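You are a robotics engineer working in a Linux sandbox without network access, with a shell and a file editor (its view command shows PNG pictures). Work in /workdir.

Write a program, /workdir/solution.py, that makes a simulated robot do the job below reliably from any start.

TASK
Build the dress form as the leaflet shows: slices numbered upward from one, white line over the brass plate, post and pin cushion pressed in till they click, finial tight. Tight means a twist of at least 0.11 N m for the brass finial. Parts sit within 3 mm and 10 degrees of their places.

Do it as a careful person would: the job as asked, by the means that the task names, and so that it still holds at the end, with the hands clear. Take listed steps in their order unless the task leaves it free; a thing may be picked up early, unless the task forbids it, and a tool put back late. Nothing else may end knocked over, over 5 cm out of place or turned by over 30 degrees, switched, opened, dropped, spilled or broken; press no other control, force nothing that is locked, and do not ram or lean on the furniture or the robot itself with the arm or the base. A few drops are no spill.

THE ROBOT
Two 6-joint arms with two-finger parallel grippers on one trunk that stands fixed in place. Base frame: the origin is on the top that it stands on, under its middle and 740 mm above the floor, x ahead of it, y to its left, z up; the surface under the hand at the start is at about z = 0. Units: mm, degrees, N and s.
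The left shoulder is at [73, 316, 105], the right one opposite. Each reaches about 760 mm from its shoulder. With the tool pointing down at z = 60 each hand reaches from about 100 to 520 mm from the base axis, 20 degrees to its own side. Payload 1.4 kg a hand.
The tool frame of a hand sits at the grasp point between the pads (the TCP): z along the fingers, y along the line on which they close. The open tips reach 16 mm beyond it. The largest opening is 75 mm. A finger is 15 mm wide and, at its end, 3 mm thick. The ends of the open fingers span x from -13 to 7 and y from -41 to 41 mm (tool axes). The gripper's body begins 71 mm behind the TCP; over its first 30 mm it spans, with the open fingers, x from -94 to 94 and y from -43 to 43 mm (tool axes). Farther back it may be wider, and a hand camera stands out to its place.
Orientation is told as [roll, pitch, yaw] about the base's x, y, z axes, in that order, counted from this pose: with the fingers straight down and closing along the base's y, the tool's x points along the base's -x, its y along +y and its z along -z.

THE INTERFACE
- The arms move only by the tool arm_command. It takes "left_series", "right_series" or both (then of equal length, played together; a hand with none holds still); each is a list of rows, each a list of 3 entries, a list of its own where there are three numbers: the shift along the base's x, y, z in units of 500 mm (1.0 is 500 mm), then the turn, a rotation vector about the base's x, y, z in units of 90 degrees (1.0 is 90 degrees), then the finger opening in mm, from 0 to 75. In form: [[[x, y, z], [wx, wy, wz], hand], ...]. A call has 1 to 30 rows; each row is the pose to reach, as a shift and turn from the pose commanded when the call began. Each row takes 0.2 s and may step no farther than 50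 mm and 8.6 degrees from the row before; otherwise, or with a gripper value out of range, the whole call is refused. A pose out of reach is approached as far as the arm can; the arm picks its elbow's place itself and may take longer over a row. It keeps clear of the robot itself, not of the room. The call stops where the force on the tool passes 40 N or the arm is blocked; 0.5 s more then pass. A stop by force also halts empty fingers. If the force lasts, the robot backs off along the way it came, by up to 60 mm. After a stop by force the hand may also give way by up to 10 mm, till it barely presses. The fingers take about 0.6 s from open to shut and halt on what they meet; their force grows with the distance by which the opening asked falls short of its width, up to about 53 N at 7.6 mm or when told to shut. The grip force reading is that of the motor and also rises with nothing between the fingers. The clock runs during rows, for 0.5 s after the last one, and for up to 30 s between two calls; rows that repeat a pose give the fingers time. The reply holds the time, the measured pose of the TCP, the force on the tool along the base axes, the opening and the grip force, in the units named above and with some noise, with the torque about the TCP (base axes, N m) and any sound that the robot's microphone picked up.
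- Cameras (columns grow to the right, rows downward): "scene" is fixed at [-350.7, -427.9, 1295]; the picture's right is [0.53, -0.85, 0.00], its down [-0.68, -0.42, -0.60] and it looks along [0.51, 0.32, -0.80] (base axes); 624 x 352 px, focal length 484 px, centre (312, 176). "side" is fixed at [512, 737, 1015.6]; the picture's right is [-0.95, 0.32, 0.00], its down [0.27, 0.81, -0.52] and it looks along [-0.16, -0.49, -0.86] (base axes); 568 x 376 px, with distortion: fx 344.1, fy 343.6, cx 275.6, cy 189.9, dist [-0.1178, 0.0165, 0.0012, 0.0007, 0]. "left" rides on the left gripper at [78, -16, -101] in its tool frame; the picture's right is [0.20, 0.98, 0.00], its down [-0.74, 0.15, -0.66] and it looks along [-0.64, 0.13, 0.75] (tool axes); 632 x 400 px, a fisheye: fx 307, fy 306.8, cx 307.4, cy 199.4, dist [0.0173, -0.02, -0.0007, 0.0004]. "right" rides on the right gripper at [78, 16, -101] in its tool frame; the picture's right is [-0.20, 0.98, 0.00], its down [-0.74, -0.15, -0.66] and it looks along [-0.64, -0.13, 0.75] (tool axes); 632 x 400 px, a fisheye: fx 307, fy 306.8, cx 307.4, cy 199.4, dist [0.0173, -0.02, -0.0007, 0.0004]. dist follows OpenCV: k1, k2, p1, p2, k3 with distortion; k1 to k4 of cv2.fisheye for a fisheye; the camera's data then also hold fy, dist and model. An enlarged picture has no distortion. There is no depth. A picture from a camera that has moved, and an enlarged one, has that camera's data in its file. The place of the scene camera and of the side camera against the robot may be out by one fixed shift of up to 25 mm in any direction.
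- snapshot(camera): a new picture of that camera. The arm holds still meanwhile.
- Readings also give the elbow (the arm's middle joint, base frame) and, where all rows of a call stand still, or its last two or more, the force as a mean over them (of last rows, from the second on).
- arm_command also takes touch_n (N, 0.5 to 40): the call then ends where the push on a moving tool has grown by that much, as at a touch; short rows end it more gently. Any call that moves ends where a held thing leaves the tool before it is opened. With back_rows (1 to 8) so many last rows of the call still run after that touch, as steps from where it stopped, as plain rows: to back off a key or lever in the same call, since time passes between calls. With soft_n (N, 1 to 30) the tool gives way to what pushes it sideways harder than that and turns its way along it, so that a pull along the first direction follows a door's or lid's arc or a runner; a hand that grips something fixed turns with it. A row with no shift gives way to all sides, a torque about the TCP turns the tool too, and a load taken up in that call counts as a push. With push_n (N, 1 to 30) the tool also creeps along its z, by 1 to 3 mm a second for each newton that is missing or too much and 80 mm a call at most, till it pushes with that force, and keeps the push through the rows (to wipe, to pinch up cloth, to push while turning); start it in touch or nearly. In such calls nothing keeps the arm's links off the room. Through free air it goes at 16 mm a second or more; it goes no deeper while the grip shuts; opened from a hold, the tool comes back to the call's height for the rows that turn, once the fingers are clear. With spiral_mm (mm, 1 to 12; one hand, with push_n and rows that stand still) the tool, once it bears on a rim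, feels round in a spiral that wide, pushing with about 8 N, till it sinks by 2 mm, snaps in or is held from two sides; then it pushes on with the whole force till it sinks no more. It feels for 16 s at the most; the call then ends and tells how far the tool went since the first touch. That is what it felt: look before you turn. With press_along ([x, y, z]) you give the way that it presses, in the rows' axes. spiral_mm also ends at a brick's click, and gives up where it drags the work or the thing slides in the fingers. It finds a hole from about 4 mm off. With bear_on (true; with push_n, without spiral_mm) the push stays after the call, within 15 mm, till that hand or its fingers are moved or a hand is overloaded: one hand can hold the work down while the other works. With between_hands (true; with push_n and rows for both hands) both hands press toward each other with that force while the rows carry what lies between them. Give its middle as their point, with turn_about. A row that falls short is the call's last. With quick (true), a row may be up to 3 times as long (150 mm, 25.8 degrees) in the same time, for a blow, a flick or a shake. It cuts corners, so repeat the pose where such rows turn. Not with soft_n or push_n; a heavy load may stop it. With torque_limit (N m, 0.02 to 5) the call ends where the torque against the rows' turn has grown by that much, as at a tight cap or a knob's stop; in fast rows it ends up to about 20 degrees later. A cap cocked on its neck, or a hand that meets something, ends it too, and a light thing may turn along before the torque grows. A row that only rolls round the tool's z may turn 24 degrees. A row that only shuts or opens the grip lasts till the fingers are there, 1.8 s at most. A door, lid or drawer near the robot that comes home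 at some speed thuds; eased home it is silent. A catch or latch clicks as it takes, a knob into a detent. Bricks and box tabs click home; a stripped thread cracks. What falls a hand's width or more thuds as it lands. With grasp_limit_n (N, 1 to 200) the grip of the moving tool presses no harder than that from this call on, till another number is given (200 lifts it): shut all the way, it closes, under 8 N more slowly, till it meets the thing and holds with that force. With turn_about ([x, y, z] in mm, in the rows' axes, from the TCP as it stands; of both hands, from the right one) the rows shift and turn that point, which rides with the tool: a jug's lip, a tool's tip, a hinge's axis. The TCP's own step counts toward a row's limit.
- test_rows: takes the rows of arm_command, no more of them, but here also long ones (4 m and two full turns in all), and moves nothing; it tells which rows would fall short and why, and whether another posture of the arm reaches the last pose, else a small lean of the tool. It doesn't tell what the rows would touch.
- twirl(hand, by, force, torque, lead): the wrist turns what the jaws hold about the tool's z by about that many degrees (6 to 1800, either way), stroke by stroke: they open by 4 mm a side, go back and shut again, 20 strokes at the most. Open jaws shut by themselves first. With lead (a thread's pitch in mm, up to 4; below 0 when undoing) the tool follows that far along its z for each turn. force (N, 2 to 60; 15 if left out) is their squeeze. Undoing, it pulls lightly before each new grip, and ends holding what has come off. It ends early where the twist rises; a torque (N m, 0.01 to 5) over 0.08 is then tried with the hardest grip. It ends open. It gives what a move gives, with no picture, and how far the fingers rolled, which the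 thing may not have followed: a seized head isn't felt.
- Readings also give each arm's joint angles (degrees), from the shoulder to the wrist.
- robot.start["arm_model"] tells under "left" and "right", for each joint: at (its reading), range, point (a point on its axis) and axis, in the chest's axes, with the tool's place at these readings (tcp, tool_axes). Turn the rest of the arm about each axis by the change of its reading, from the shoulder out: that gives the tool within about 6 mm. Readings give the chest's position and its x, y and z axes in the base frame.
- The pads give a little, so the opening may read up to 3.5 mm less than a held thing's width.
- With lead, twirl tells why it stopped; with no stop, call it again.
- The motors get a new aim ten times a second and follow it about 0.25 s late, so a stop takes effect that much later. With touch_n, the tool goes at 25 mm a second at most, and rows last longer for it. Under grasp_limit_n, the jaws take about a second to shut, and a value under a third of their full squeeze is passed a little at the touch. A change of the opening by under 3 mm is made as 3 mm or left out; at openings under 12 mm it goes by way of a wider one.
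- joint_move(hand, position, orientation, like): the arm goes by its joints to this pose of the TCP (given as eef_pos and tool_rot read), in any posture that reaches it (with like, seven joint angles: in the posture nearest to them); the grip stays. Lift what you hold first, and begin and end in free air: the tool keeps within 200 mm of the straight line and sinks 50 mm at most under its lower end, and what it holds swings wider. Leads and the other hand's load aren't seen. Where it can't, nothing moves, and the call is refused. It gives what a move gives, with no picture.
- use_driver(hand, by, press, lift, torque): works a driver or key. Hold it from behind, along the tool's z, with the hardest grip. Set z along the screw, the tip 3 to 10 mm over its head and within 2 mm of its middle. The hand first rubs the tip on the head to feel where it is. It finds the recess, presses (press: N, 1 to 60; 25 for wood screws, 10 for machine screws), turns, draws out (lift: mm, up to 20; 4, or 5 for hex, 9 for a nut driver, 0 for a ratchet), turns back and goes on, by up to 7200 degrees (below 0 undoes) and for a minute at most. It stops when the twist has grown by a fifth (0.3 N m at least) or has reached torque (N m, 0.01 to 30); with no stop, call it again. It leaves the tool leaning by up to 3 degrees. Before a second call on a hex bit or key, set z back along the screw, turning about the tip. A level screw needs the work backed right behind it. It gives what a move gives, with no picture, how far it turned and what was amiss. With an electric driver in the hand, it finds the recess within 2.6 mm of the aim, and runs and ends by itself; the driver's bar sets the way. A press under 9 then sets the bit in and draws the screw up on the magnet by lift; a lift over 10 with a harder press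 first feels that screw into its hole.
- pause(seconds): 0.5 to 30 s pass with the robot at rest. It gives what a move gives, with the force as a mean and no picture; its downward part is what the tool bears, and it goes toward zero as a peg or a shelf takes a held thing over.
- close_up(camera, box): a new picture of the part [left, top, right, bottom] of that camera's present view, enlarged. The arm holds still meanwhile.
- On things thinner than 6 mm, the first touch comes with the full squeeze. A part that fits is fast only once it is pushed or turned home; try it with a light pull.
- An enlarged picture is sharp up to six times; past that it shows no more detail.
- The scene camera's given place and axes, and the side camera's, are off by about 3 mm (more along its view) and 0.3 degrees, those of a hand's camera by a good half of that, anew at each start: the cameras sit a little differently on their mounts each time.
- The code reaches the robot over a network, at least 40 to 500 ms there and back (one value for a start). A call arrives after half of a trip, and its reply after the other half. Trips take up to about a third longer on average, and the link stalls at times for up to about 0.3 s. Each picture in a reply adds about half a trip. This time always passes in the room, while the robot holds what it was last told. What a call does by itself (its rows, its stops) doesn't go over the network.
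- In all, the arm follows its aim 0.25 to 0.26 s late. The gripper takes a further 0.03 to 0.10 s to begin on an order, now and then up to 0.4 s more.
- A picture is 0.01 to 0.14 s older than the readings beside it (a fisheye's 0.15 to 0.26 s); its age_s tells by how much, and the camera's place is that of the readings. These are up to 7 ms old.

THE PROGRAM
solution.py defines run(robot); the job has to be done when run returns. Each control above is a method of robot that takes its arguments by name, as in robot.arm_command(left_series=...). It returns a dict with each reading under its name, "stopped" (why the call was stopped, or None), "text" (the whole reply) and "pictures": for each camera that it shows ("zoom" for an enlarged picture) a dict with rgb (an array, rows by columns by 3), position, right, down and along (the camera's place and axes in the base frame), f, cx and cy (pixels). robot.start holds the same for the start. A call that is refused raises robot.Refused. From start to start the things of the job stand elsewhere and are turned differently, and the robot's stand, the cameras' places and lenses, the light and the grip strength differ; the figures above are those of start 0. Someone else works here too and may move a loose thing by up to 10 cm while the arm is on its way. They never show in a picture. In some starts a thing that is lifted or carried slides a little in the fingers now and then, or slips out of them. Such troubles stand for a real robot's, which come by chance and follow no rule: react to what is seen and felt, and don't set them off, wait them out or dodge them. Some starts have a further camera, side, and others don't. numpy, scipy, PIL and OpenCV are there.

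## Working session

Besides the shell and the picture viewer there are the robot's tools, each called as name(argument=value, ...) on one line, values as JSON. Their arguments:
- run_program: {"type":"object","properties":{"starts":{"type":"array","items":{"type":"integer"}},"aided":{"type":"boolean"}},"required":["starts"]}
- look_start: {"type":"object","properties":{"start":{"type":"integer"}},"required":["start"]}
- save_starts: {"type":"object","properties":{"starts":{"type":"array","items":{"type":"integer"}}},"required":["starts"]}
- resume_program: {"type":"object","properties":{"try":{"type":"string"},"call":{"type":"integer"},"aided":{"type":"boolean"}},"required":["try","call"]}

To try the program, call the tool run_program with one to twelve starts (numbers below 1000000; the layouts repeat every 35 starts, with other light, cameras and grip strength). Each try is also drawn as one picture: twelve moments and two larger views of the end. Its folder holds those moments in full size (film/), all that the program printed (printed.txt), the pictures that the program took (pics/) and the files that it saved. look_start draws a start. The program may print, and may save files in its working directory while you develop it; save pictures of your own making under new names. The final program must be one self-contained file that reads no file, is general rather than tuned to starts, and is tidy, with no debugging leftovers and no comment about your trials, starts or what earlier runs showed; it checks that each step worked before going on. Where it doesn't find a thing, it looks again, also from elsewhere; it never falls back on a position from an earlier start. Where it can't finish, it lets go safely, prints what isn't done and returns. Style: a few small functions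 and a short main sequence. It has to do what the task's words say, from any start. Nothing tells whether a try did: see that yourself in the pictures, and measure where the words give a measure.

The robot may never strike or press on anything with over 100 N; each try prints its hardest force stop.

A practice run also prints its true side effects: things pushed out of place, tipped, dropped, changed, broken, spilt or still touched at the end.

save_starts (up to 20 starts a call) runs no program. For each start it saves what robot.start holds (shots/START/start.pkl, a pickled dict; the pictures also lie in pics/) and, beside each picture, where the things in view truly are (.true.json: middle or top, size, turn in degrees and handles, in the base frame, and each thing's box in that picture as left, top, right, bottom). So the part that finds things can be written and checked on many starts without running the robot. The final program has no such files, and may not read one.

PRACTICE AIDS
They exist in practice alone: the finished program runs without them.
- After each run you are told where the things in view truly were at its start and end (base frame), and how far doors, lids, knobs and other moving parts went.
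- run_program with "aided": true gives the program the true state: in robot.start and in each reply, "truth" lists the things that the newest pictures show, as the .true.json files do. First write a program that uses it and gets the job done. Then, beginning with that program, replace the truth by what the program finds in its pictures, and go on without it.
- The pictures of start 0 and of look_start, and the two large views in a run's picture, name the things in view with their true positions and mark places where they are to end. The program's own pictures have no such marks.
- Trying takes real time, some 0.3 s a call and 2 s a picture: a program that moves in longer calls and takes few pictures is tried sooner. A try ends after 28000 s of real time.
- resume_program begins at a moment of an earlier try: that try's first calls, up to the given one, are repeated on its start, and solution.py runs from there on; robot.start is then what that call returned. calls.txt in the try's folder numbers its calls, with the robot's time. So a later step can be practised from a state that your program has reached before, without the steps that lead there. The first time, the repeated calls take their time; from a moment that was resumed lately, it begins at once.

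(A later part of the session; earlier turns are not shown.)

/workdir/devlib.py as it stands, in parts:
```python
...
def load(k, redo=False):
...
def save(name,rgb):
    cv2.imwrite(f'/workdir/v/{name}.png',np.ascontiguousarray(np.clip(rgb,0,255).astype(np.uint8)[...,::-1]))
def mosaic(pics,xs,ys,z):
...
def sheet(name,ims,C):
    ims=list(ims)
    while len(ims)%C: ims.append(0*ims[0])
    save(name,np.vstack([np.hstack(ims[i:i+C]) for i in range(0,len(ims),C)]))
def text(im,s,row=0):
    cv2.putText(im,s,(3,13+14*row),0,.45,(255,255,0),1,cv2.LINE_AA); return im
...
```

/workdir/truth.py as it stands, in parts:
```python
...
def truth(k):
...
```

```bash
cd /workdir && cat src/j_job.py dev/e6.py dev/w0.py dev/e2.py dev/guard.py
```

```text
# ---------------------------------------------------------------- the job

def builder_of(bench):
    return min(bench.arms, key=lambda arm: norm(bench.base.pose[:3, 3] - arm.foot))


def watch(bench, arm, point):
    """Brings the other arm's camera to where it sees a point from beside the working hand."""
    other, hand = bench.other(arm), arm.pose
    body = arm.body(arm.joints[None], arm.hand_points(75.0))[0][0]
    room = Room(other, bench.floor, bench.things().with_points(body, 25))
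    ways = np.array(list(itertools.product(range(-130, 131, 10), range(0, 50, 10), (170, 220, 280, 350, 430))), float)
    eyes = other.mount()[:3, 3] + ways[:, 2:] * unit(np.array([-1.0, 0, 1]))
    poses = np.array([tool(point, azimuth, tilt) for azimuth, tilt, _ in ways]) @ frame(at=-eyes)
    sights = unit(apply(poses, other.mount()[None, :3, 3])[:, 0] - point)
    far = body[norm(body - point) > 60][::3] - point
    hidden = (unit(far) @ sights.T > np.cos(0.2)).any(0)
    cost = ways[:, 2] / 120 + 2 * (1 - np.abs(sights @ hand[:3, 1])) + 3 * np.abs(sights[:, 2] - 0.35) + 5 * hidden + strain(other, poses)
    cost[room.margin(poses, 75.0) < 14] = np.inf
    cost += 0.6 * (apart(poses, other.pose)[0] > 25)
    if not np.isfinite(cost).any():
        raise Failed("no place to watch from")
    if apart(poses[cost.argmin()], other.pose)[0] > 25 or other.gap < 75:
        other.grip(75)
        bench.move(other, poses[cost.argmin()])


def hand_hulls(arm):
    return [apply(arm.pose, filled(solid, 20)) for solid in arm.hand_solids(float(arm.value("finger_gap")))]


def measure_pair(bench, arm, target, point, watched):
    """Measures the load and what it goes on, near a point, in the same pictures."""
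    part, hand, other = arm.load, arm.pose, bench.other(arm)
    own = arm.close_up(hand[:3, 3] if part is bench.post else point, 50)
    check_held(arm, own)

    def aim(pictures, pose, spread):
        load = [apply(hand @ arm.held, part.solid)]
        return Guess(target, pose, [picture.without(load, 2) for picture in pictures], (*spread, 0.1, 0.1, 0.3), frame(at=point))

    pictures, found = [own], locate(aim([own], bench.base.pose @ target.seat, (4, 4, 1.5)))
    if watched:
        side = other.close_up(point + 12 * UP, 55)
        seen = locate(Guess(part, hand @ arm.held, [side.without(hand_hulls(arm), 3)], (4, 4, 4, 0.3, 0.3, 0.3)), step=1.5)
        trace("side", side.without(hand_hulls(arm), 3), part=part.name, pose=seen.pose, score=seen.score, was=hand @ arm.held)
        if seen.score > 0.45:
            side.pose = shifted(side.pose, (hand @ arm.held - seen.pose)[:3, 3])
            pictures.append(side.without(hand_hulls(arm), 2))
            found = locate(aim(pictures, found.pose, (3, 3, 3)))
    guesses = [held_guess(arm, pictures), aim(pictures, found.pose, (4, 4, 3 if watched else 1.5))]
    (pose, found), met = fit_together(guesses, [guess.pose for guess in guesses], [0.01, 3][:len(pictures)], 2.5 + 2 * (part is bench.post))
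    trace("align", pictures[0], part=part.name, pose=pose, score=share(met[0]), was=hand @ arm.held, target=(target.name, found, share(met[1])), **({"side": pictures[1]} if len(pictures) > 1 else {}))
    if min(map(share, met)) < 0.3:
        raise Failed(f"the {part.name} and the {target.name} are not seen as they should be")
    arm.held = inv(hand) @ pose
    bench.set_base(flat((found @ inv(target.seat))[:3, 3], heading(found[:3, 0])))


def align(bench, arm, target, place, watched):
    """Holds the load at a place in the base's frame, as the cameras see it against the target."""
    for _ in range(5):
        was = bench.base.pose
        arm.settle(was @ place @ inv(arm.held), within=0.6)
        measure_pair(bench, arm, target, (was @ place)[:3, 3] - 10 * UP, watched)
        error = inv(bench.base.pose @ place) @ arm.pose @ arm.held
        trace("error", arm, error=error[:3, 3], turn=rotvec(error))
        if norm(error[:3, 3] * [1, 1, 0.5]) < 1.5 and norm(rotvec(error)) < 1.5 and apart(was, bench.base.pose)[0] < 1:
            return
    if norm(error[:2, 3]) > 2.5 or norm(rotvec(error)) > 2.5:
        raise Failed(f"the {arm.load.name} cannot be held steady over its place")


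def sink(arm, start, depth, steer=False):
    """Lowers the hand in small steps till it is so deep under a pose or gets no further. Tells if it got there."""
    lead = 0.0
    while (left := arm.pose[2, 3] - start[2, 3] + depth) > 1 and lead < 12:
        was, by = arm.pose, min(3.5, left + 0.5)
        stopped = arm.line(shifted(arm.goal, 0.7 * steer * (start - was)[:3, 3] * [1, 1, 0] - by * UP))
        lead = 12 if stopped else max(0.0, lead + by + (arm.pose - was)[2, 3])
        trace("sink", arm, depth=(start - arm.pose)[2, 3], lead=lead, off=(arm.pose - start)[:2, 3], turn=rotvec(arm.pose @ inv(start)))
    return lead < 12


def wiggle(arm):
    """Circles and twists the load a little, with the push that is on it."""
    hand, axis = arm.goal, (arm.pose @ arm.held)[:3, 3]
    arm.follow([shifted(turned(hand, UP * 2.5 * np.sin(np.radians(a / 2)), axis), 3 * toward(a)) for a in range(0, 720, 45)] + [hand])
    trace("wiggle", arm)


def ease(arm, by):
    """Takes the push off the hand after it has been sunk onto something."""
    arm.line(shifted(arm.goal, by * UP))
    arm.reckon()


def press_home(arm):
    """Presses down ever harder till it clicks."""
    arm.aim, arm.sounds, origin = arm.joints, "", arm.joints
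    for force in range(6, 37, 5):
        stopped = arm.press(origin, force)
        trace("press", arm, force=force)
        if stopped or arm.clicked:
            break
    if not stopped:
        arm.press(arm.joints, 1)
    arm.reckon()
    return arm.clicked


def look_at_base(bench, arm):
    picture = arm.close_up(bench.base.pose[:3, 3], 65).without([part.points for part in bench.parts if part.mounted])
    fit = locate(Guess(bench.base, bench.base.pose, [picture], (6, 6, 1.5, 0.2, 0.2, 3)))
    trace("base", picture, part="base", pose=fit.pose, score=fit.score, was=bench.base.pose)
    if fit.score < 0.4:
        raise Failed("the base is not where it was")
    bench.set_base(fit.pose)


def turn_base(bench):
    """Turns the base so that the arm can hold slices by their narrow way at the top of the post."""
    arm, base = builder_of(bench), bench.base
    by = wrap(heading(base.pose[:3, 3] - arm.foot) - heading(base.pose[:3, 1]), 180)
    if abs(by) < 20:
        return
    by -= 8 * np.sign(by)
    choices = np.array([pinch(UP * base.waist, azimuth, tilt, base.depth) for azimuth in range(0, 360, 90) for tilt in (0, 10, 20)])
    room = bench.room(arm, base, alone=True)
    sweep = np.array([turned(base.pose, UP * angle, base.pose[:3, 3]) @ choices for angle in np.linspace(0, by, 8)])
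    cost = np.where(room.margin(np.concatenate([sweep, hover(sweep)]), 50) > 0, 0, np.inf).max(0) + strain(arm, sweep.reshape(-1, 4, 4)).reshape(8, -1).max(0)
    grasp = choices[cost.argmin()]
    arm.grip(50)
    bench.move(arm, hover(base.pose @ grasp))
    look_at_base(bench, arm)
    arm.settle(hover(base.pose @ grasp, 25))
    arm.line(base.pose @ grasp, step=6, rest=1)
    arm.grip(0, 40)
    hand = arm.pose
    arm.play(arm.joints_for(np.array([turned(hand, UP * angle, base.pose[:3, 3]) for angle in np.linspace(0, by, 20)])), rest=1)
    moved = arm.pose @ inv(hand) @ base.pose
    bench.set_base(flat([*moved[:2, 3], base.pose[2, 3]], heading(moved[:3, 0])))
    arm.grip(50)
    arm.line(hover(arm.pose), rest=1)
    look_at_base(bench, arm)


def places_for(part, height):
    """A part's poses over its seat that are all the same to it, in the base's frame."""
    turns = [0] if part.number else range(0, 360, 90 if part.name == "post" else 15)
    return np.array([frame(at=UP * (height - part.seat[2, 3])) @ part.seat @ flat((0, 0, 0), turn) for turn in turns])


def entry_height(bench, part):
    """Height of a part's bottom, in the base's frame, as it comes to what it goes on."""
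    return {bench.cushion: 11.5, bench.post: SOCKET}.get(part, POST)


def placing_costs(bench, room, part, choices):
    """For each grasp and each of the part's equal places: how awkward it is to bring the part there."""
    places = bench.base.pose @ places_for(part, entry_height(bench, part))
    hands = places[None] @ choices[:, None]
    costs = sum(strain(room.arm, shifted(hands, UP * up).reshape(-1, 4, 4)) for up in (18, -12)).reshape(hands.shape[:2])
    costs += np.abs(wrap(heading(-hands[..., :3, 0]) - heading(places[0, :3, 3] - room.arm.foot))) / 90
    for i in range(len(choices)):
        for k in np.argsort(costs[i])[:4]:
            if costs[i, k] < 9 and room.margin([shifted(hands[i, k], UP * up) for up in (18, 4 if by_hole(part, choices[i]) else -8)], opening(part, choices[i])).min() >= 4:
                costs[i, np.arange(len(places)) != k] = np.inf
                break
        else:
            costs[i] = np.inf
    return costs


def fetch(bench, part):
    """Gets a part into the building arm's hand, held so that it can be mounted."""
    arm = builder_of(bench)
    for _ in range(4):
        choices, room = grasps(part), bench.room(arm, part, alone=True)
        costs = placing_costs(bench, room, part, choices).min(1) + preference(part, choices, 10 if part is bench.cushion else 40)
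        choices, costs = choices[np.isfinite(costs)], costs[np.isfinite(costs)]
        if not len(choices):
            raise Failed(f"the {part.name} cannot be brought to its place")
        total = costs + grasp_costs(room, part, part.pose @ choices, choices)
        if total.min() < costs.min() + 6:
            trace("fetch", arm, part=part.name, cost=(total.min(), costs.min()), tilt=lean(choices[total.argmin()] @ np.diag([1, -1, -1, 1])))
            take(bench, arm, part, choices[total.argmin()])
            return arm
        restage(bench, part, arm, choices[np.argsort(costs)[:1]])
    raise Failed(f"the {part.name} cannot be grasped the right way")


def summit(bench):
    """What shows of the post's upper end, as a thing to aim at."""
    post, last = bench.post, [part for part in bench.parts if part.mounted][-1]
    top = 0 if last is post else last.seat[2, 3] + last.height
    shape = [post.shape[post.shape[:, 2] > top]]
    if top > POST - 25:
        shape.append(last.shape + np.pad(last.seat[:3, 3], (0, 10)))
    return Thing("post", np.concatenate(shape), post.solid, seat=post.seat)


def bring(bench, part, above=5.0):
    """Fetches a part and holds it right over what it goes on. Returns the arm and its pose as the part enters."""
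    arm, entry = fetch(bench, part), entry_height(bench, part)
    costs = placing_costs(bench, bench.room(arm, part, alone=True), part, inv(arm.held)[None])[0]
    if not np.isfinite(costs).any():
        raise Failed(f"the {part.name} sits badly in the fingers")
    place = places_for(part, entry + above)[costs.argmin()]
    hand, watched = bench.base.pose @ place @ inv(arm.held), True
    bench.move(arm, shifted(hand, UP * 14))
    if watched:
        watch(bench, arm, apply(bench.base.pose, place[:3, 3]))
    align(bench, arm, summit(bench) if entry == POST else bench.base, place, watched)
    return arm, shifted(bench.base.pose @ place @ inv(arm.held), -UP * above)


def mount_cushion(bench):
    arm, entry = bring(bench, bench.cushion)
    sink(arm, entry, 0, steer=True)
    sink(arm, entry, 11.5)
    clicked = press_home(arm)
    release(arm)
    bench.cushion.mounted = True
    look_at_base(bench, arm)


def mount_post(bench):
    post = bench.post
    arm, entry = bring(bench, post, 9)
    sink(arm, entry, 0, steer=True)
    sink(arm, entry, SOCKET)
    release(arm)
    post.pose = bench.base.pose @ frame(at=UP * 4)
    radial = heading(post.pose[:3, 3] - arm.foot)
    choices = np.array([pinch(UP * (POST - below), azimuth, tilt, 9) for azimuth in range(0, 360, 90) for tilt in (10, 15, 20, 25) for below in (55, 65)])
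    hands = post.pose @ choices
    cost = strain(arm, hands) + strain(arm, backed(hands, 30)) + np.abs(choices[:, 2, 2] + 1) * 10 + np.abs(wrap(heading(-hands[:, :3, 0]) - radial)) / 30
    hand = hands[cost.argmin()]
    trace("top", arm, hand=hand[:3, 3], cost=cost.min(), tilt=lean(hand @ np.diag([1, -1, -1, 1])))
    arm.grip(40)
    before = shifted(hand, -55 * toward(heading(-hand[:3, 0])) - 20 * UP)
    bench.move(arm, before)
    arm.settle(before)
    picture = arm.close_up(apply(post.pose, UP * 170), 45)
    fit = locate(Guess(post, post.pose, [picture], (4, 4, 0.3, 0.3, 0.3, 0.5), post.pose @ frame(at=UP * 200)))
    trace("top", picture, part="post", pose=fit.pose, score=fit.score, was=post.pose)
    hand = fit.pose @ choices[cost.argmin()]
    arm.line(hand, step=6, rest=1)
    arm.settle(hand)
    arm.grip(0)
    press_home(arm)
    arm.grip(40)
    arm.line(before, rest=1)
    post.mounted = True
    bench.set_base(bench.base.pose)


def backed(hand, by):
    return shifted(hand, -by * hand[..., :3, 2])


def mount_on_post(bench, part):
    arm, entry = bring(bench, part)
    room = bench.room(arm, *(other for other in bench.parts if other is not bench.post))
    depths = np.arange(POST - part.seat[2, 3] - 1, 0, -3.0)[::-1]
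    clear = room.margin(shifted(entry, -UP * depths[:, None]), opening(part, inv(arm.held))) >= 4
    if by_hole(part, inv(arm.held)):
        sink(arm, entry, 7.5, steer=True)
    else:
        depth = depths[np.logical_and.accumulate(clear)].max()
        sink(arm, entry, min(depth, 10), steer=True)
        passed = sink(arm, entry, min(depth, 22))
        if not passed:
            wiggle(arm)
            ease(arm, 6)
            passed = sink(arm, entry, min(depth, 22))
        if passed:
            stopped = arm.line(shifted(arm.goal, -UP * (depth - (entry - arm.pose)[2, 3])), step=5, touch_n=5)
            trace("down", arm, depth=(entry - arm.pose)[2, 3], want=depth, off=(arm.pose - entry)[:2, 3], stopped=str(stopped))
        else:
            ease(arm, 9)
    release(arm)
    part.mounted = True
    bench.set_base(bench.base.pose)
    for eye in bench.arms:
        picture = eye.close_up(part.middle, 60)
        fit = locate(Guess(part, part.pose, [picture.without([bench.post.points[bench.post.points[:, 2] > part.middle[2]]])], (1.5, 1.5, 3, 1, 1, 2)))
        trace("seat", picture, part=part.name, pose=fit.pose, score=fit.score, was=part.pose)
def swing_range(bench, arm, hand, axis):
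    angles = np.arange(-120, 121, 4.0)
    poses = np.array([turned(hand, UP * a, axis) for a in angles])
    room = bench.room(arm, *bench.parts[-3:], bench.post)
    ok = (room.margin(poses, 36) >= 8) & np.isfinite(arm.joints_for(poses, 6)[:, 0] + arm.joints_for(shifted(poses, -10 * UP), 6)[:, 0])
    labels, _ = ndimage.label(ok)
    best = labels == np.bincount(labels[ok]).argmax() if ok.any() else ok
    return (angles[best].min(), angles[best].max()) if ok.any() else (0, 0)


def swing(arm, hand, axis, start, end, step=6, **options):
    return arm.follow([turned(hand, UP * a, axis) for a in np.linspace(start, end, int(abs(end - start) / step) + 2)[1:]], rest=2, **options)


def run(robot):
    bench = restored(robot)
    part = bench.finial
    if not part.mounted:
        arm, entry = bring(bench, part)
        axis = apply(bench.base.pose, UP * POST)
        bench.park(bench.other(arm))
        sink(arm, entry, 0, steer=True)
        sink(arm, entry, 10)
        ease(arm, 7)
        low, high = swing_range(bench, arm, arm.pose, axis)
        swing(arm, arm.pose, axis, 0, low)
        release(arm)
        part.mounted = True
        checkpoint(bench, "finial placed")
    arm = builder_of(bench)
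    arm.grip(40)
    def hand_on():
        return pinch(apply(part.pose, UP * 9), heading(part.middle - arm.foot), 65, 6)
    def look():
        picture = arm.close_up(part.middle, 40)
        fit = locate(Guess(part, flat(part.pose[:3, 3]), [picture], (2, 2, 2, 0.3, 0.3, 0.1)))
        trace("finial", picture, part="finial", pose=fit.pose, score=fit.score, was=flat(part.pose[:3, 3]))
        part.pose = fit.pose
    bench.move(arm, backed(hand_on(), 45))
    look()
    arm.line(hand_on(), step=8, rest=1)
    low, high = swing_range(bench, arm, hand_on(), part.middle)
    print("range", low, high, file=OUT, flush=True)
    at, tight = 0, 0
    for stroke in range(34):
        look()
        hand, axis = hand_on(), part.middle
        swing(arm, hand, axis, at, high)
        arm.settle(turned(hand, UP * high, axis), 1.2, 3)
        gap = arm.grip(0, 30)
        T0 = arm.value("wrist_torque")
        arm.reckon()
        stopped = swing(arm, shifted(hand, -0.5 * UP), axis, high, low, torque_limit=0.2)
        at = wrap(heading(arm.pose[:3, 1]) - heading(hand[:3, 1]))
        trace("swing", arm, a=at, T0=100 * T0, T=100 * arm.value("wrist_torque"), off=(arm.pose - turned(hand, UP * at, axis))[:3, 3], motor=arm.value("gripper_force"))
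        arm.grip(36)
        arm.reckon()
        if stroke == 15:
            checkpoint(bench, "16 strokes")
        if stopped:
            break
    checkpoint(bench, "tight")
def resumed(robot, k=0):
    import pickle, glob
    start, _ = pickle.load(open(sorted(glob.glob(f"/workdir/runs/*_start{k}/survey.pkl"))[0], "rb"))
    now, robot.start = robot.start, start
    bench = Bench(robot)
    for arm, e in zip(bench.arms, pickle.load(open(f"/workdir/data/cal{k}.pkl", "rb"))[0]):
        arm.errors, arm.reply = e, now
        arm.reckon()
    B = flat((331.5, 130.5, 10), -1.5)
    bench.base.pose = B
    for ys in ((110, 400), (-400, -110)):
        bench.floor = bench.floor.with_solid(apply(B, box((-112, 186), ys, (-10, -2)).reshape(-1, 3)))
    X, Y, _ = np.moveaxis(apply(inv(B), np.dstack([Ground.PLACES, np.zeros(Ground.SHAPE)])), -1, 0)
    bench.fixed = Ground(np.clip(1.7 * (X - 192), 0, 300) * (abs(Y) < 212) + 900 * (X > 385) + 900 * (Y < -800) + 45 * (abs(Y) > 510))
    P = {5: (445, 570, 0, -64), 8: (382, 480, 8, 179), 4: (378, 384, 8, -1), 2: (340, 260, 8, -10), 10: (150, 184, 0, -176), 12: (460, 108, 0, 21),
         7: (138, 60, 0, 13), 3: (368, -30, 8, -1), 9: (365, -126, 8, -1), 1: (245, -78, 8, 53), 11: (258, -217, 8, 179), 6: (505, -152, 8, 160)}
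    other = {"pin cushion": flat((252.5, 385, 8)), "collar": flat((585, 378, 0)), "stem": flat((596, -310, 0)), "neck": frame(rot([23, 0, 0]), (317, -276, 7.6)),
             "neck ring": flat((468, 330, 8)), "finial": flat((462, -218, 8)), "post": frame(rot([0, 0, -1.5]) @ rot([90, 0, 0]), (509, 508, 24))}
    for part in bench.parts:
        part.pose = other[part.name] if not part.number else flat(P[part.number][:3], P[part.number][3] - 90)
    return bench


def run(robot):
    bench = restored(robot) or resumed(Counted(robot, 65))
    if not bench.cushion.mounted:
        turn_base(bench)
    for part in bench.parts[:18]:
        if not part.mounted:
            checkpoint(bench, part.name)
            mount_cushion(bench) if part is bench.cushion else mount_post(bench) if part is bench.post else mount_on_post(bench, part)
    checkpoint(bench, "end")


_run = run


def run(robot):
    import traceback
    try:
        _run(robot)
    except Exception as e:
        open("crash.txt", "w").write(traceback.format_exc())
        print("CRASH", repr(e)[:200])
```

```bash
cd /workdir && cat devlib.py mock.py dev/trace.py dev/survey.py dev/resume0.py build.py truth.py
```

```text
import pickle, glob, os, numpy as np, cv2
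import lib
from lib import *
from truth import truth
class R: pass
def mk(d):
    p=Picture.__new__(Picture); p.__dict__.update(d); p._smoothed={}; return p
def load(k, redo=False):
    cache=f'/workdir/data/cal{k}.pkl'
    f=sorted(glob.glob(f'/workdir/runs/*_start{k}/survey.pkl'))[0]
    start,ds=pickle.load(open(f,'rb'))
    r=R(); r.start=start
    arms=[Arm(r,'left'),Arm(r,'right')]
    if os.path.exists(cache) and not redo:
        errs,ds,points=pickle.load(open(cache,'rb'))
        for a,e in zip(arms,errs): a.errors=e
        pics=[mk(d) for d in ds]
    else:
        pics=[mk(d) for d in ds]
        points=calibrate(arms,pics)
        for p in pics: p._free=None
        pickle.dump(([a.errors for a in arms],[p.__dict__ for p in pics],points),open(cache,'wb'))
    return arms,pics,points
def save(name,rgb):
    cv2.imwrite(f'/workdir/v/{name}.png',np.ascontiguousarray(np.clip(rgb,0,255).astype(np.uint8)[...,::-1]))
def mosaic(pics,xs,ys,z):
    P=np.stack([*np.meshgrid(xs,ys,indexing='ij'),np.full((len(xs),len(ys)),float(z))],-1)
    best=np.zeros(P.shape[:2]); img=np.zeros(P.shape,np.float32)
    for p in pics:
        px=p.project(P); d=P-p.eye
        res=p.focal[0]/norm(d)*np.abs(unit(d)[...,2])*p.shows(px)
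        m=res>best; img[m]=p.colours(px)[m]; best=np.maximum(best,res)
    return img

class M:
    def __init__(s,shape,discs=()): s.shape,s.discs=shape,discs
def draw(model,pose,pic,size=None,crop=None):
    im=pic.rgb.copy(); k=1
    pts=in_sight(model.shape,apply(inv(pose),pic.eye),model.discs)[0]
    px=pic.project(apply(pose,pts))
    if crop:
        c=pic.project(apply(pose,model.shape[:,:3].mean(0))); h=max(12,crop*pic.focal[0]/norm(pose[:3,3]-pic.eye)); k=size/(2*h)
        A=np.array([[k,0,size/2-k*c[0]],[0,k,size/2-k*c[1]]]); im=cv2.warpAffine(im,A,(size,size),flags=cv2.INTER_CUBIC); px=px@A[:,:2].T+A[:,2]
    elif size:
        k=size/im.shape[1]; im=cv2.resize(im,None,fx=k,fy=k,interpolation=cv2.INTER_AREA); px=(px+.5)*k-.5
    for u,v in px: cv2.circle(im,(int(u*16),int(v*16)),16,(0,255,255),-1,cv2.LINE_AA,4)
    return im
def sheet(name,ims,C):
    ims=list(ims)
    while len(ims)%C: ims.append(0*ims[0])
    save(name,np.vstack([np.hstack(ims[i:i+C]) for i in range(0,len(ims),C)]))
def text(im,s,row=0):
    cv2.putText(im,s,(3,13+14*row),0,.45,(255,255,0),1,cv2.LINE_AA); return im
np.set_printoptions(suppress=True,linewidth=220,precision=2)
def getlog(n,k='*'):
    f=open(glob.glob(f'/workdir/runs/{n:03d}_start{k}/log.pkl')[0],'rb'); out=[]
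    def pic(d):
        p=mk(d)
        if 'mask' in d: p._free=np.unpackbits(d['mask'])[:p.rgb.shape[0]*p.rgb.shape[1]].reshape(p.rgb.shape[:2])>0
        return p
    while True:
        try: t,d,m=pickle.load(f)
        except EOFError: return out
        if 'side' in m: m['side']=pic(m['side'])
        out.append((t,pic(d),m))
KIT={p.name:p for p in kit()+[base_plate()]}
def overlay(pic,items,size=400):
    im=pic.rgb.copy(); im[~pic.free]=(im[~pic.free]*.6+[30,0,0]).astype(np.uint8)
    k=size/im.shape[1]; im=cv2.resize(im,(size,int(im.shape[0]*k)),interpolation=cv2.INTER_AREA)
    for (model,pose),c in zip(items,[(0,255,255),(255,255,0),(255,0,255)]*20):
        px=(pic.project(apply(pose,in_sight(model.shape,apply(inv(pose),pic.eye),model.discs)[0]))+.5)*k-.5
        for u,v in px: cv2.circle(im,(int(u*16),int(v*16)),12,c,-1,cv2.LINE_AA,4)
    out=np.zeros((size,size,3),np.uint8); out[:len(im)]=im[:size]
    return out
def show(n,idx,k='*',size=400,C=4,name='a'):
    L=getlog(n,k); ims=[]
    for i in idx:
        t,p,m=L[i]; items=[(KIT[m['part']],m['pose'])] if 'pose' in m else []
        if 'target' in m: items.append((KIT[m['target'][0]],m['target'][1]))
        for q in [p]+([m['side']] if 'side' in m else []): ims.append(text(overlay(q,items,size),f"#{i} {t} {m.get('part')} {m.get('score',0):.2f}"))
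    sheet(name,ims,C)
import pickle, copy, glob, numpy as np, lib
from lib import *
class Mock:
    """kinematic stand-in: tracks perfectly, blank pictures"""
    class Refused(Exception): pass
    def __init__(s,start,joints=None):
        s.start=start; s.r={k:v for k,v in start.items() if k!='pictures'}; s.calls=0; s.rows=0
        s.arms={n:Arm(s,n) for n in ('left','right')}; s.cam={n:start['pictures'][n] for n in s.arms}; s.pose={n:a.reading for n,a in s.arms.items()}
        s.width=None; s.cmd=dict(s.pose); s.rng=np.random.default_rng(0)
    def put(s,n,T,gap):
        a=s.arms[n]; u=solve_joints(T,a.foot); W=JOINT_LAG*1.1
        q=solve_joints(s.pose[n],a.foot); moved=np.abs(u-solve_joints(s.cmd[n],a.foot)).max()>1e-4; s.cmd[n]=T
        if moved: u=u+s.rng.normal(0,.07,6); q=np.clip(q,u-W,u+W)
        T=s.pose[n]=links(q,a.foot)[-1]
        s.r[n+'_eef_pos']=T[:3,3].tolist(); s.r[n+'_tool_rot']=Rotation.from_matrix(T[:3,:3]@DOWN).as_euler('xyz',degrees=True).tolist()
        s.r[n+'_joint angles']=[-a.side*q[0],q[1],0,q[2],q[3],90+a.side*q[4],a.side*q[5]]; s.r[n+'_finger_gap']=gap
    def reply(s): return {**s.r,'stopped':None,'text':'','pictures':{}}
    def arm_command(s,**k):
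        s.calls+=1
        for n in s.arms:
            rows=k.get(n+'_series')
            if rows is None: continue
            assert 1<=len(rows)<=30; s.rows+=len(rows)
            T0=s.cmd[n]; prev=T0
            for d,w,g in rows:
                T=frame(rot(np.array(w)*90)@T0[:3,:3],T0[:3,3]+np.array(d)*500)
                a,b=apart(T,prev); assert a<=50 and b<=8.6,(a,b); assert 0<=g<=75; prev=T
            s.put(n,T,g or (s.width(n) if s.width else 0))
        return s.reply()
    def pause(s,**k): return s.reply()
    def picture(s,n):
        a=s.arms[n]; C=s.pose[n]@a.given_mount
        return {**s.cam[n],'rgb':np.zeros_like(s.cam[n]['rgb']),'position':C[:3,3],'right':C[:3,0],'down':C[:3,1],'along':C[:3,2]}
    def snapshot(s,camera): return {'pictures':{camera:s.picture(camera)}}
    def close_up(s,camera,box): return {'pictures':{'zoom':s.picture(camera)}}
def fake(g,robot):
    g['fit_together']=lambda guesses,starts,play,reach:([x.pose for x in guesses],[np.full(50,.9)]*len(guesses))
    g['likely_poses']=lambda guess,step:[(1,guess,guess.pose)]
    take=g['take']; W={}
    def take2(bench,arm,part,grasp):
        W[arm.name]=float(g['width'](part,grasp)); take(bench,arm,part,grasp)
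    g['take']=take2; robot.width=lambda n:W.get(n,0)
    ph=g['press_home']; g['press_home']=lambda arm:(True)
if __name__=='__main__':
    import os
    os.makedirs('/tmp/mock',exist_ok=True); os.chdir('/tmp/mock')
    if os.path.exists('log.pkl'): os.remove('log.pkl')
    r=Mock(pickle.load(open('/workdir/shots/0/start.pkl','rb')))
    g={'__name__':'lib'}; exec(compile(open('/workdir/solution.py').read(),'solution.py','exec'),g); fake(g,r)
    g['restored']=lambda robot:None; g['checkpoint']=lambda *a:None
    g['run'](r); print('calls',r.calls)
LOG = []
OUT = open("trace.txt", "w")


def trace(tag, what, **more):
    import pickle
    np.set_printoptions(suppress=True, precision=1, linewidth=250)
    if isinstance(what, Picture):
        strip = lambda p: {**p.__dict__, "_free": None, "_smoothed": {}, "mask": np.packbits(p.free)}
        if "side" in more:
            more["side"] = strip(more["side"])
        with open("log.pkl", "ab") as f:
            pickle.dump((tag, strip(what), more), f)
        line = f"#{len(LOG)} {tag} {more.get('part')} score {more.get('score', 0):.2f}"
        LOG.append(tag)
        if "pose" in more:
            line += f" at {more['pose'][:3, 3]} lean {lean(more['pose']):.0f}"
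        if "was" in more:
            line += f" moved {(more['pose'] - more['was'])[:3, 3]} {rotvec(more['pose'] @ inv(more['was']))}"
        if "target" in more:
            line += f" | {more['target'][0]} {more['target'][1][:3, 3]} {more['target'][2]:.2f}"
    elif isinstance(what, Arm):
        line = f"{tag} {what.name} t={what.reply.get('t')} {what.pose[:3, 3]} F{what.value('wrist_force')} gap {what.value('finger_gap')} " + " ".join(
            f"{k}={np.round(v, 1) if not isinstance(v, str) else v}" for k, v in more.items())
    else:
        line = f"{tag} {what} {more}"
    print(line, file=OUT, flush=True)




class Counted:
    def __init__(self, robot, first=0):
        self._robot, self.calls, self.last = robot, first, robot.start
        self.start, self.Refused = robot.start, robot.Refused

    def __getattr__(self, name):
        def call(**k):
            reply = getattr(self._robot, name)(**k)
            self.calls += 1
            self.last = reply if "left_eef_pos" in reply else self.last
            heard = [l for l in reply.get("text", "").splitlines() if l.startswith("heard")]
            if heard or reply.get("stopped"):
                print(f"!! call {self.calls} t={reply.get('t')} {heard} {reply.get('stopped')}", file=OUT, flush=True)
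            return reply
        return call


def plain(o):
    if isinstance(o, Picture):
        return ("Picture", {**o.__dict__, "_free": None, "_smoothed": {}})
    if isinstance(o, Ground):
        return ("Ground", o.heights.astype(np.float16))
    return ("raw", o)


def unplain(o):
    if o[0] == "Picture":
        p = Picture.__new__(Picture)
        p.__dict__.update(o[1])
        return p
    return Ground(o[1]) if o[0] == "Ground" else o[1]


def checkpoint(bench, name):
    import pickle, time
    robot = bench.arms[0].robot
    robot.pause(seconds=0.5)
    state = dict(calls=robot.calls, t=robot.last.get("t"), key=list(robot.last["left_eef_pos"]) + list(robot.last["right_eef_pos"]), name=name,
                 arms=[{k: plain(v) for k, v in a.__dict__.items() if k not in ("robot", "reply", "load")} for a in bench.arms],
                 loads=[a.load and a.load.name for a in bench.arms],
                 bench={k: plain(v) for k, v in bench.__dict__.items() if isinstance(v, (Ground, float, int, np.ndarray))},
                 parts=[{k: v for k, v in p.__dict__.items() if k not in ("shape", "solid", "seat", "waist", "depth", "discs")} for p in bench.parts + [bench.base]])
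    pickle.dump(state, open(f"ckpt_{robot.calls}.pkl", "wb"))
    print(f"== checkpoint call {robot.calls} t={state['t']} cpu={time.process_time():.0f} before {name}", file=OUT, flush=True)


def restored(robot):
    import pickle, glob, re
    now = robot.start
    for f in sorted(glob.glob("/workdir/runs/*/ckpt_*.pkl"), reverse=True):
        state = pickle.load(open(f, "rb"))
        if abs(state["t"] - now["t"]) < 0.3 and np.abs(np.subtract(state["key"], list(now["left_eef_pos"]) + list(now["right_eef_pos"]))).max() < 1:
            break
    else:
        assert now["t"] < 300, "no checkpoint here"
        return None
    import os
    calls = [int(l.split()[0]) for l in open(os.path.dirname(f) + "/calls.txt") if "pause" in l and abs(float(l.split()[1]) - state["t"]) < 0.3]
    robot = Counted(robot, calls[0])
    robot.start = pickle.load(open("/workdir/shots/0/start.pkl", "rb"))
    bench = Bench(robot)
    for arm, d, load in zip(bench.arms, state["arms"], state["loads"]):
        arm.__dict__.update({k: unplain(v) for k, v in d.items()})
        arm.reply, arm.load = now, next((p for p in bench.parts if p.name == load), None)
        if arm.aim.ndim == 2:
            arm.reckon()
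    bench.__dict__.update({k: unplain(v) for k, v in state["bench"].items()})
    for p, d in zip(bench.parts + [bench.base], state["parts"]):
        p.__dict__.update(d)
    print("restored", f, state["name"], file=OUT, flush=True)
    return bench
def run(robot):
    import pickle, time
    arms = [Arm(robot, "left"), Arm(robot, "right")]
    ground = Ground(40 + 2 * np.maximum(0, Ground.PLACES[..., 0] - 480))
    ys = [t["centre"][1] for t in robot.start["truth"]]
    middle = (min(ys) + max(ys)) / 2
    pictures = []
    for arm, other in (arms, arms[::-1]):
        poses = view_poses(arm, INNER_VIEWS) + [p for p in view_poses(arm, OUTER_VIEWS) if abs(p[1, 3] - middle) < 480]
        pictures += survey(arm, poses, robot_ground(ground, other))
    for p in pictures:
        p._free = None
    pickle.dump((robot.start, [p.__dict__ for p in pictures]), open("survey.pkl", "wb"))
def resumed(robot, k=0):
    import pickle, glob
    start, _ = pickle.load(open(sorted(glob.glob(f"/workdir/runs/*_start{k}/survey.pkl"))[0], "rb"))
    now, robot.start = robot.start, start
    arms = [Arm(robot, "left"), Arm(robot, "right")]
    for arm, e in zip(arms, pickle.load(open(f"/workdir/data/cal{k}.pkl", "rb"))[0]):
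        arm.errors, arm.reply = e, now
        arm.aim = arm.reading
    return arms


import sys, glob
src=''.join(open(f).read() for f in sorted(glob.glob('/workdir/src/*.py')))
open('/workdir/lib.py','w').write(src)
tail=''.join(open(f).read() for f in sys.argv[1:])
open('/workdir/solution.py','w').write(src+('\n\n'+tail if tail else ''))
print(len(src.splitlines()),'lines')
import json,glob,numpy as np
def truth(k):
    best={}
    out=[]
    for f in sorted(glob.glob(f'/workdir/shots/{k}/pics/*.true.json')):
        for t in json.load(open(f))['things']:
            key=(t['name'],tuple(t['centre']))
            if key not in best: best[key]=t
    return list(best.values())
```

```bash
cd /workdir && export OMP_NUM_THREADS=1 OPENBLAS_NUM_THREADS=1 && python3 - <<'E'
from devlib import *
for k in (0,):
    arms,pics,points=load(k)
    print(len(pics),len(points))
    im=mosaic(pics,np.arange(760,-40,-1.0),np.arange(800,-800,-1.0),14)
    save('a',im)
from truth import truth
for t in truth(0): print(t)
E
```

```text
32 1025
{'name': 'brass collar', 'centre': [584.0, 397.0, 5.0], 'size': [30.0, 29.0, 9.0], 'yaw': -152.0, 'tilt': 0, 'foot_top_z': [0.0, 9.0]}
{'name': 'turned stem', 'centre': [600.0, -292.0, 15.0], 'size': [44.0, 42.0, 30.0], 'yaw': 14.0, 'tilt': 0, 'foot_top_z': [0.0, 30.0]}
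{'name': 'blue body slice', 'centre': [243.0, -68.0, 15.0], 'size': [84.0, 54.0, 13.0], 'yaw': 54.0, 'tilt': 0, 'foot_top_z': [8.0, 21.0]}
{'name': 'pink body slice', 'centre': [332.0, 273.0, 15.0], 'size': [84.0, 54.0, 13.0], 'yaw': -9.0, 'tilt': 0, 'foot_top_z': [8.0, 21.0], 'box': [10, 133, 58, 206]}
{'name': 'yellow body slice', 'centre': [367.0, -18.0, 15.0], 'size': [84.0, 54.0, 13.0], 'yaw': 0.0, 'tilt': 0, 'foot_top_z': [8.0, 21.0]}
{'name': 'green body slice', 'centre': [367.0, 396.0, 15.0], 'size': [79.0, 51.0, 13.0], 'yaw': 0.0, 'tilt': 0, 'foot_top_z': [8.0, 21.0], 'box': [107, 183, 152, 236]}
{'name': 'blue body slice', 'centre': [433.0, 593.0, 7.0], 'size': [70.0, 45.0, 13.0], 'yaw': -63.0, 'tilt': 0, 'foot_top_z': [0.0, 13.0], 'box': [268, 255, 322, 284]}
{'name': 'pink body slice', 'centre': [508.0, -137.0, 15.0], 'size': [61.0, 41.0, 13.0], 'yaw': 161.0, 'tilt': 0, 'foot_top_z': [8.0, 21.0]}
{'name': 'yellow body slice', 'centre': [136.0, 63.0, 7.0], 'size': [66.0, 46.0, 13.0], 'yaw': 14.0, 'tilt': 0, 'foot_top_z': [0.0, 13.0]}
{'name': 'green body slice', 'centre': [367.0, 495.0, 15.0], 'size': [72.0, 54.0, 13.0], 'yaw': 180.0, 'tilt': 0, 'foot_top_z': [8.0, 21.0], 'box': [208, 205, 246, 257]}
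{'name': 'blue body slice', 'centre': [367.0, -120.0, 15.0], 'size': [76.0, 55.0, 13.0], 'yaw': 0.0, 'tilt': 0, 'foot_top_z': [8.0, 21.0]}
{'name': 'pink body slice', 'centre': [142.0, 191.0, 7.0], 'size': [82.0, 53.0, 13.0], 'yaw': -175.0, 'tilt': 0, 'foot_top_z': [0.0, 13.0]}
{'name': 'yellow body slice', 'centre': [262.0, -210.0, 15.0], 'size': [84.0, 46.0, 13.0], 'yaw': 180.0, 'tilt': 0, 'foot_top_z': [8.0, 21.0]}
{'name': 'green body slice', 'centre': [463.0, 122.0, 7.0], 'size': [84.0, 37.0, 13.0], 'yaw': 22.0, 'tilt': 0, 'foot_top_z': [0.0, 13.0], 'box': [-16, 198, 15, 236]}
{'name': 'linen neck', 'centre': [324.0, -270.0, 14.0], 'size': [28.0, 27.0, 18.0], 'yaw': 30.0, 'tilt': 23, 'foot_top_z': [-2.0, 29.0]}
{'name': 'neck ring', 'centre': [457.0, 344.0, 12.0], 'size': [32.0, 30.0, 8.0], 'yaw': -170.0, 'tilt': 0, 'foot_top_z': [8.0, 16.0], 'box': [95, 243, 109, 258]}
```

View /workdir/v/a.png

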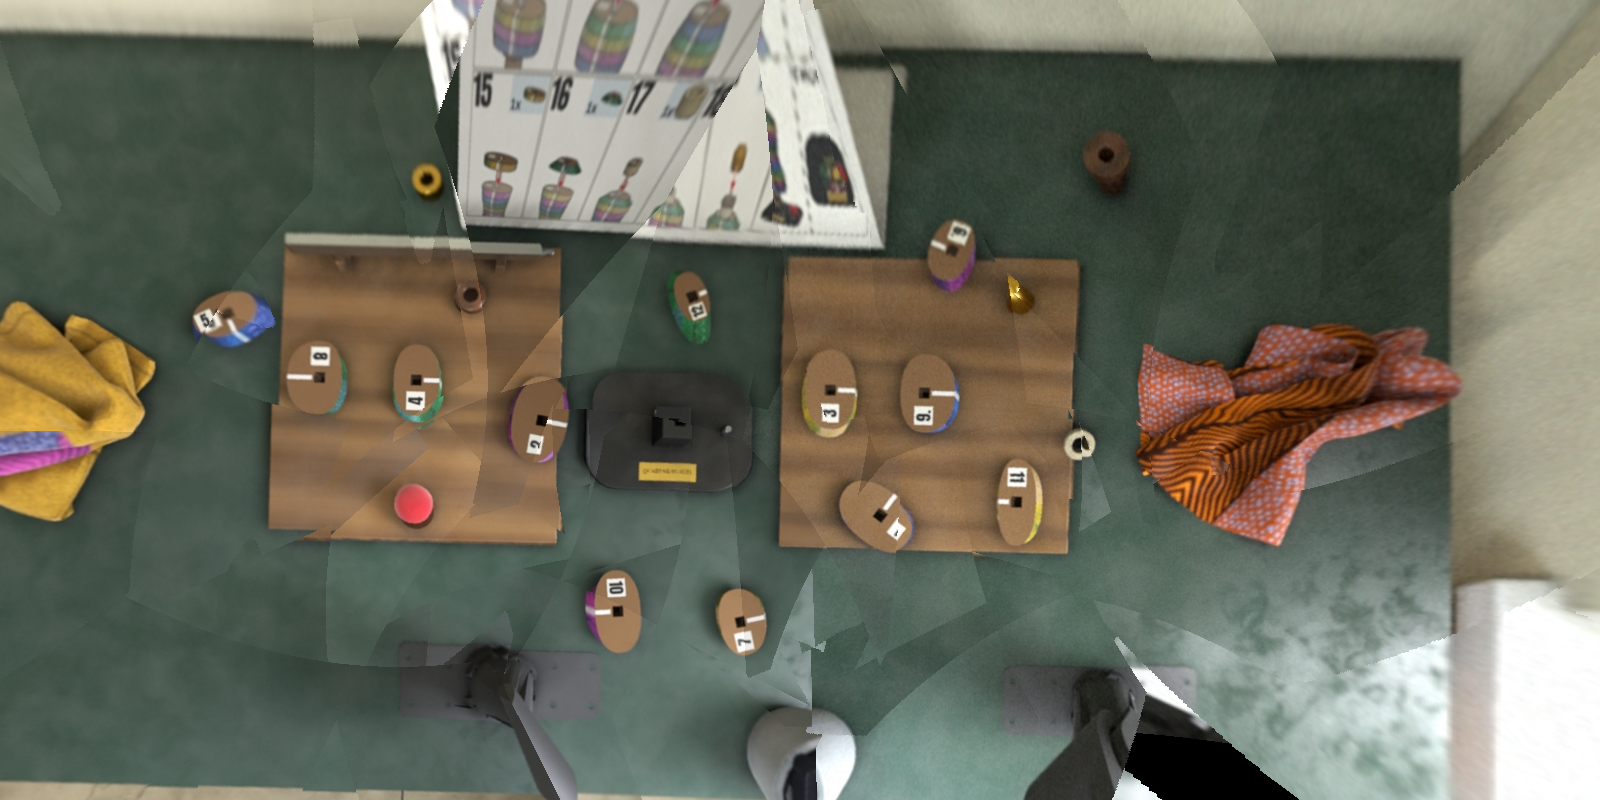

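View /workdir/start0/pics/000_scene.png

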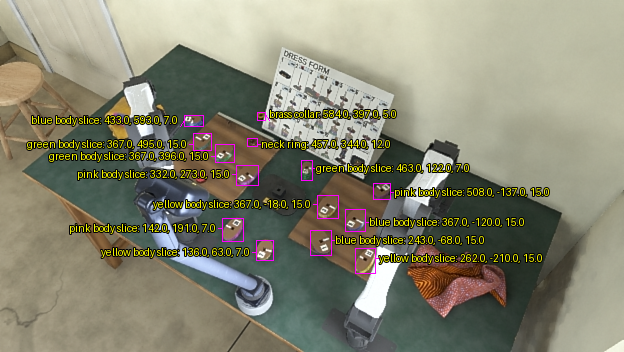

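```bash
cd /workdir && export OMP_NUM_THREADS=1 OPENBLAS_NUM_THREADS=1 && python3 - <<'E'
from devlib import *
from truth import truth
ims=[]
for k in (2,4,5,7,8,9,12,13,16,17,18):
    arms,pics,points=load(k)
    ys=[t['centre'][1] for t in truth(k)]; m=(min(ys)+max(ys))/2
    im=mosaic(pics,np.arange(740,0,-1.8),m+np.arange(700,-700,-1.8),14)
    ims.append(text(np.ascontiguousarray(im.astype(np.uint8)),f'{k} n={len(pics)} m={m}'))
sheet('a',ims[:6],2); sheet('b',ims[6:],2)
E
```

```text
(no output)
```

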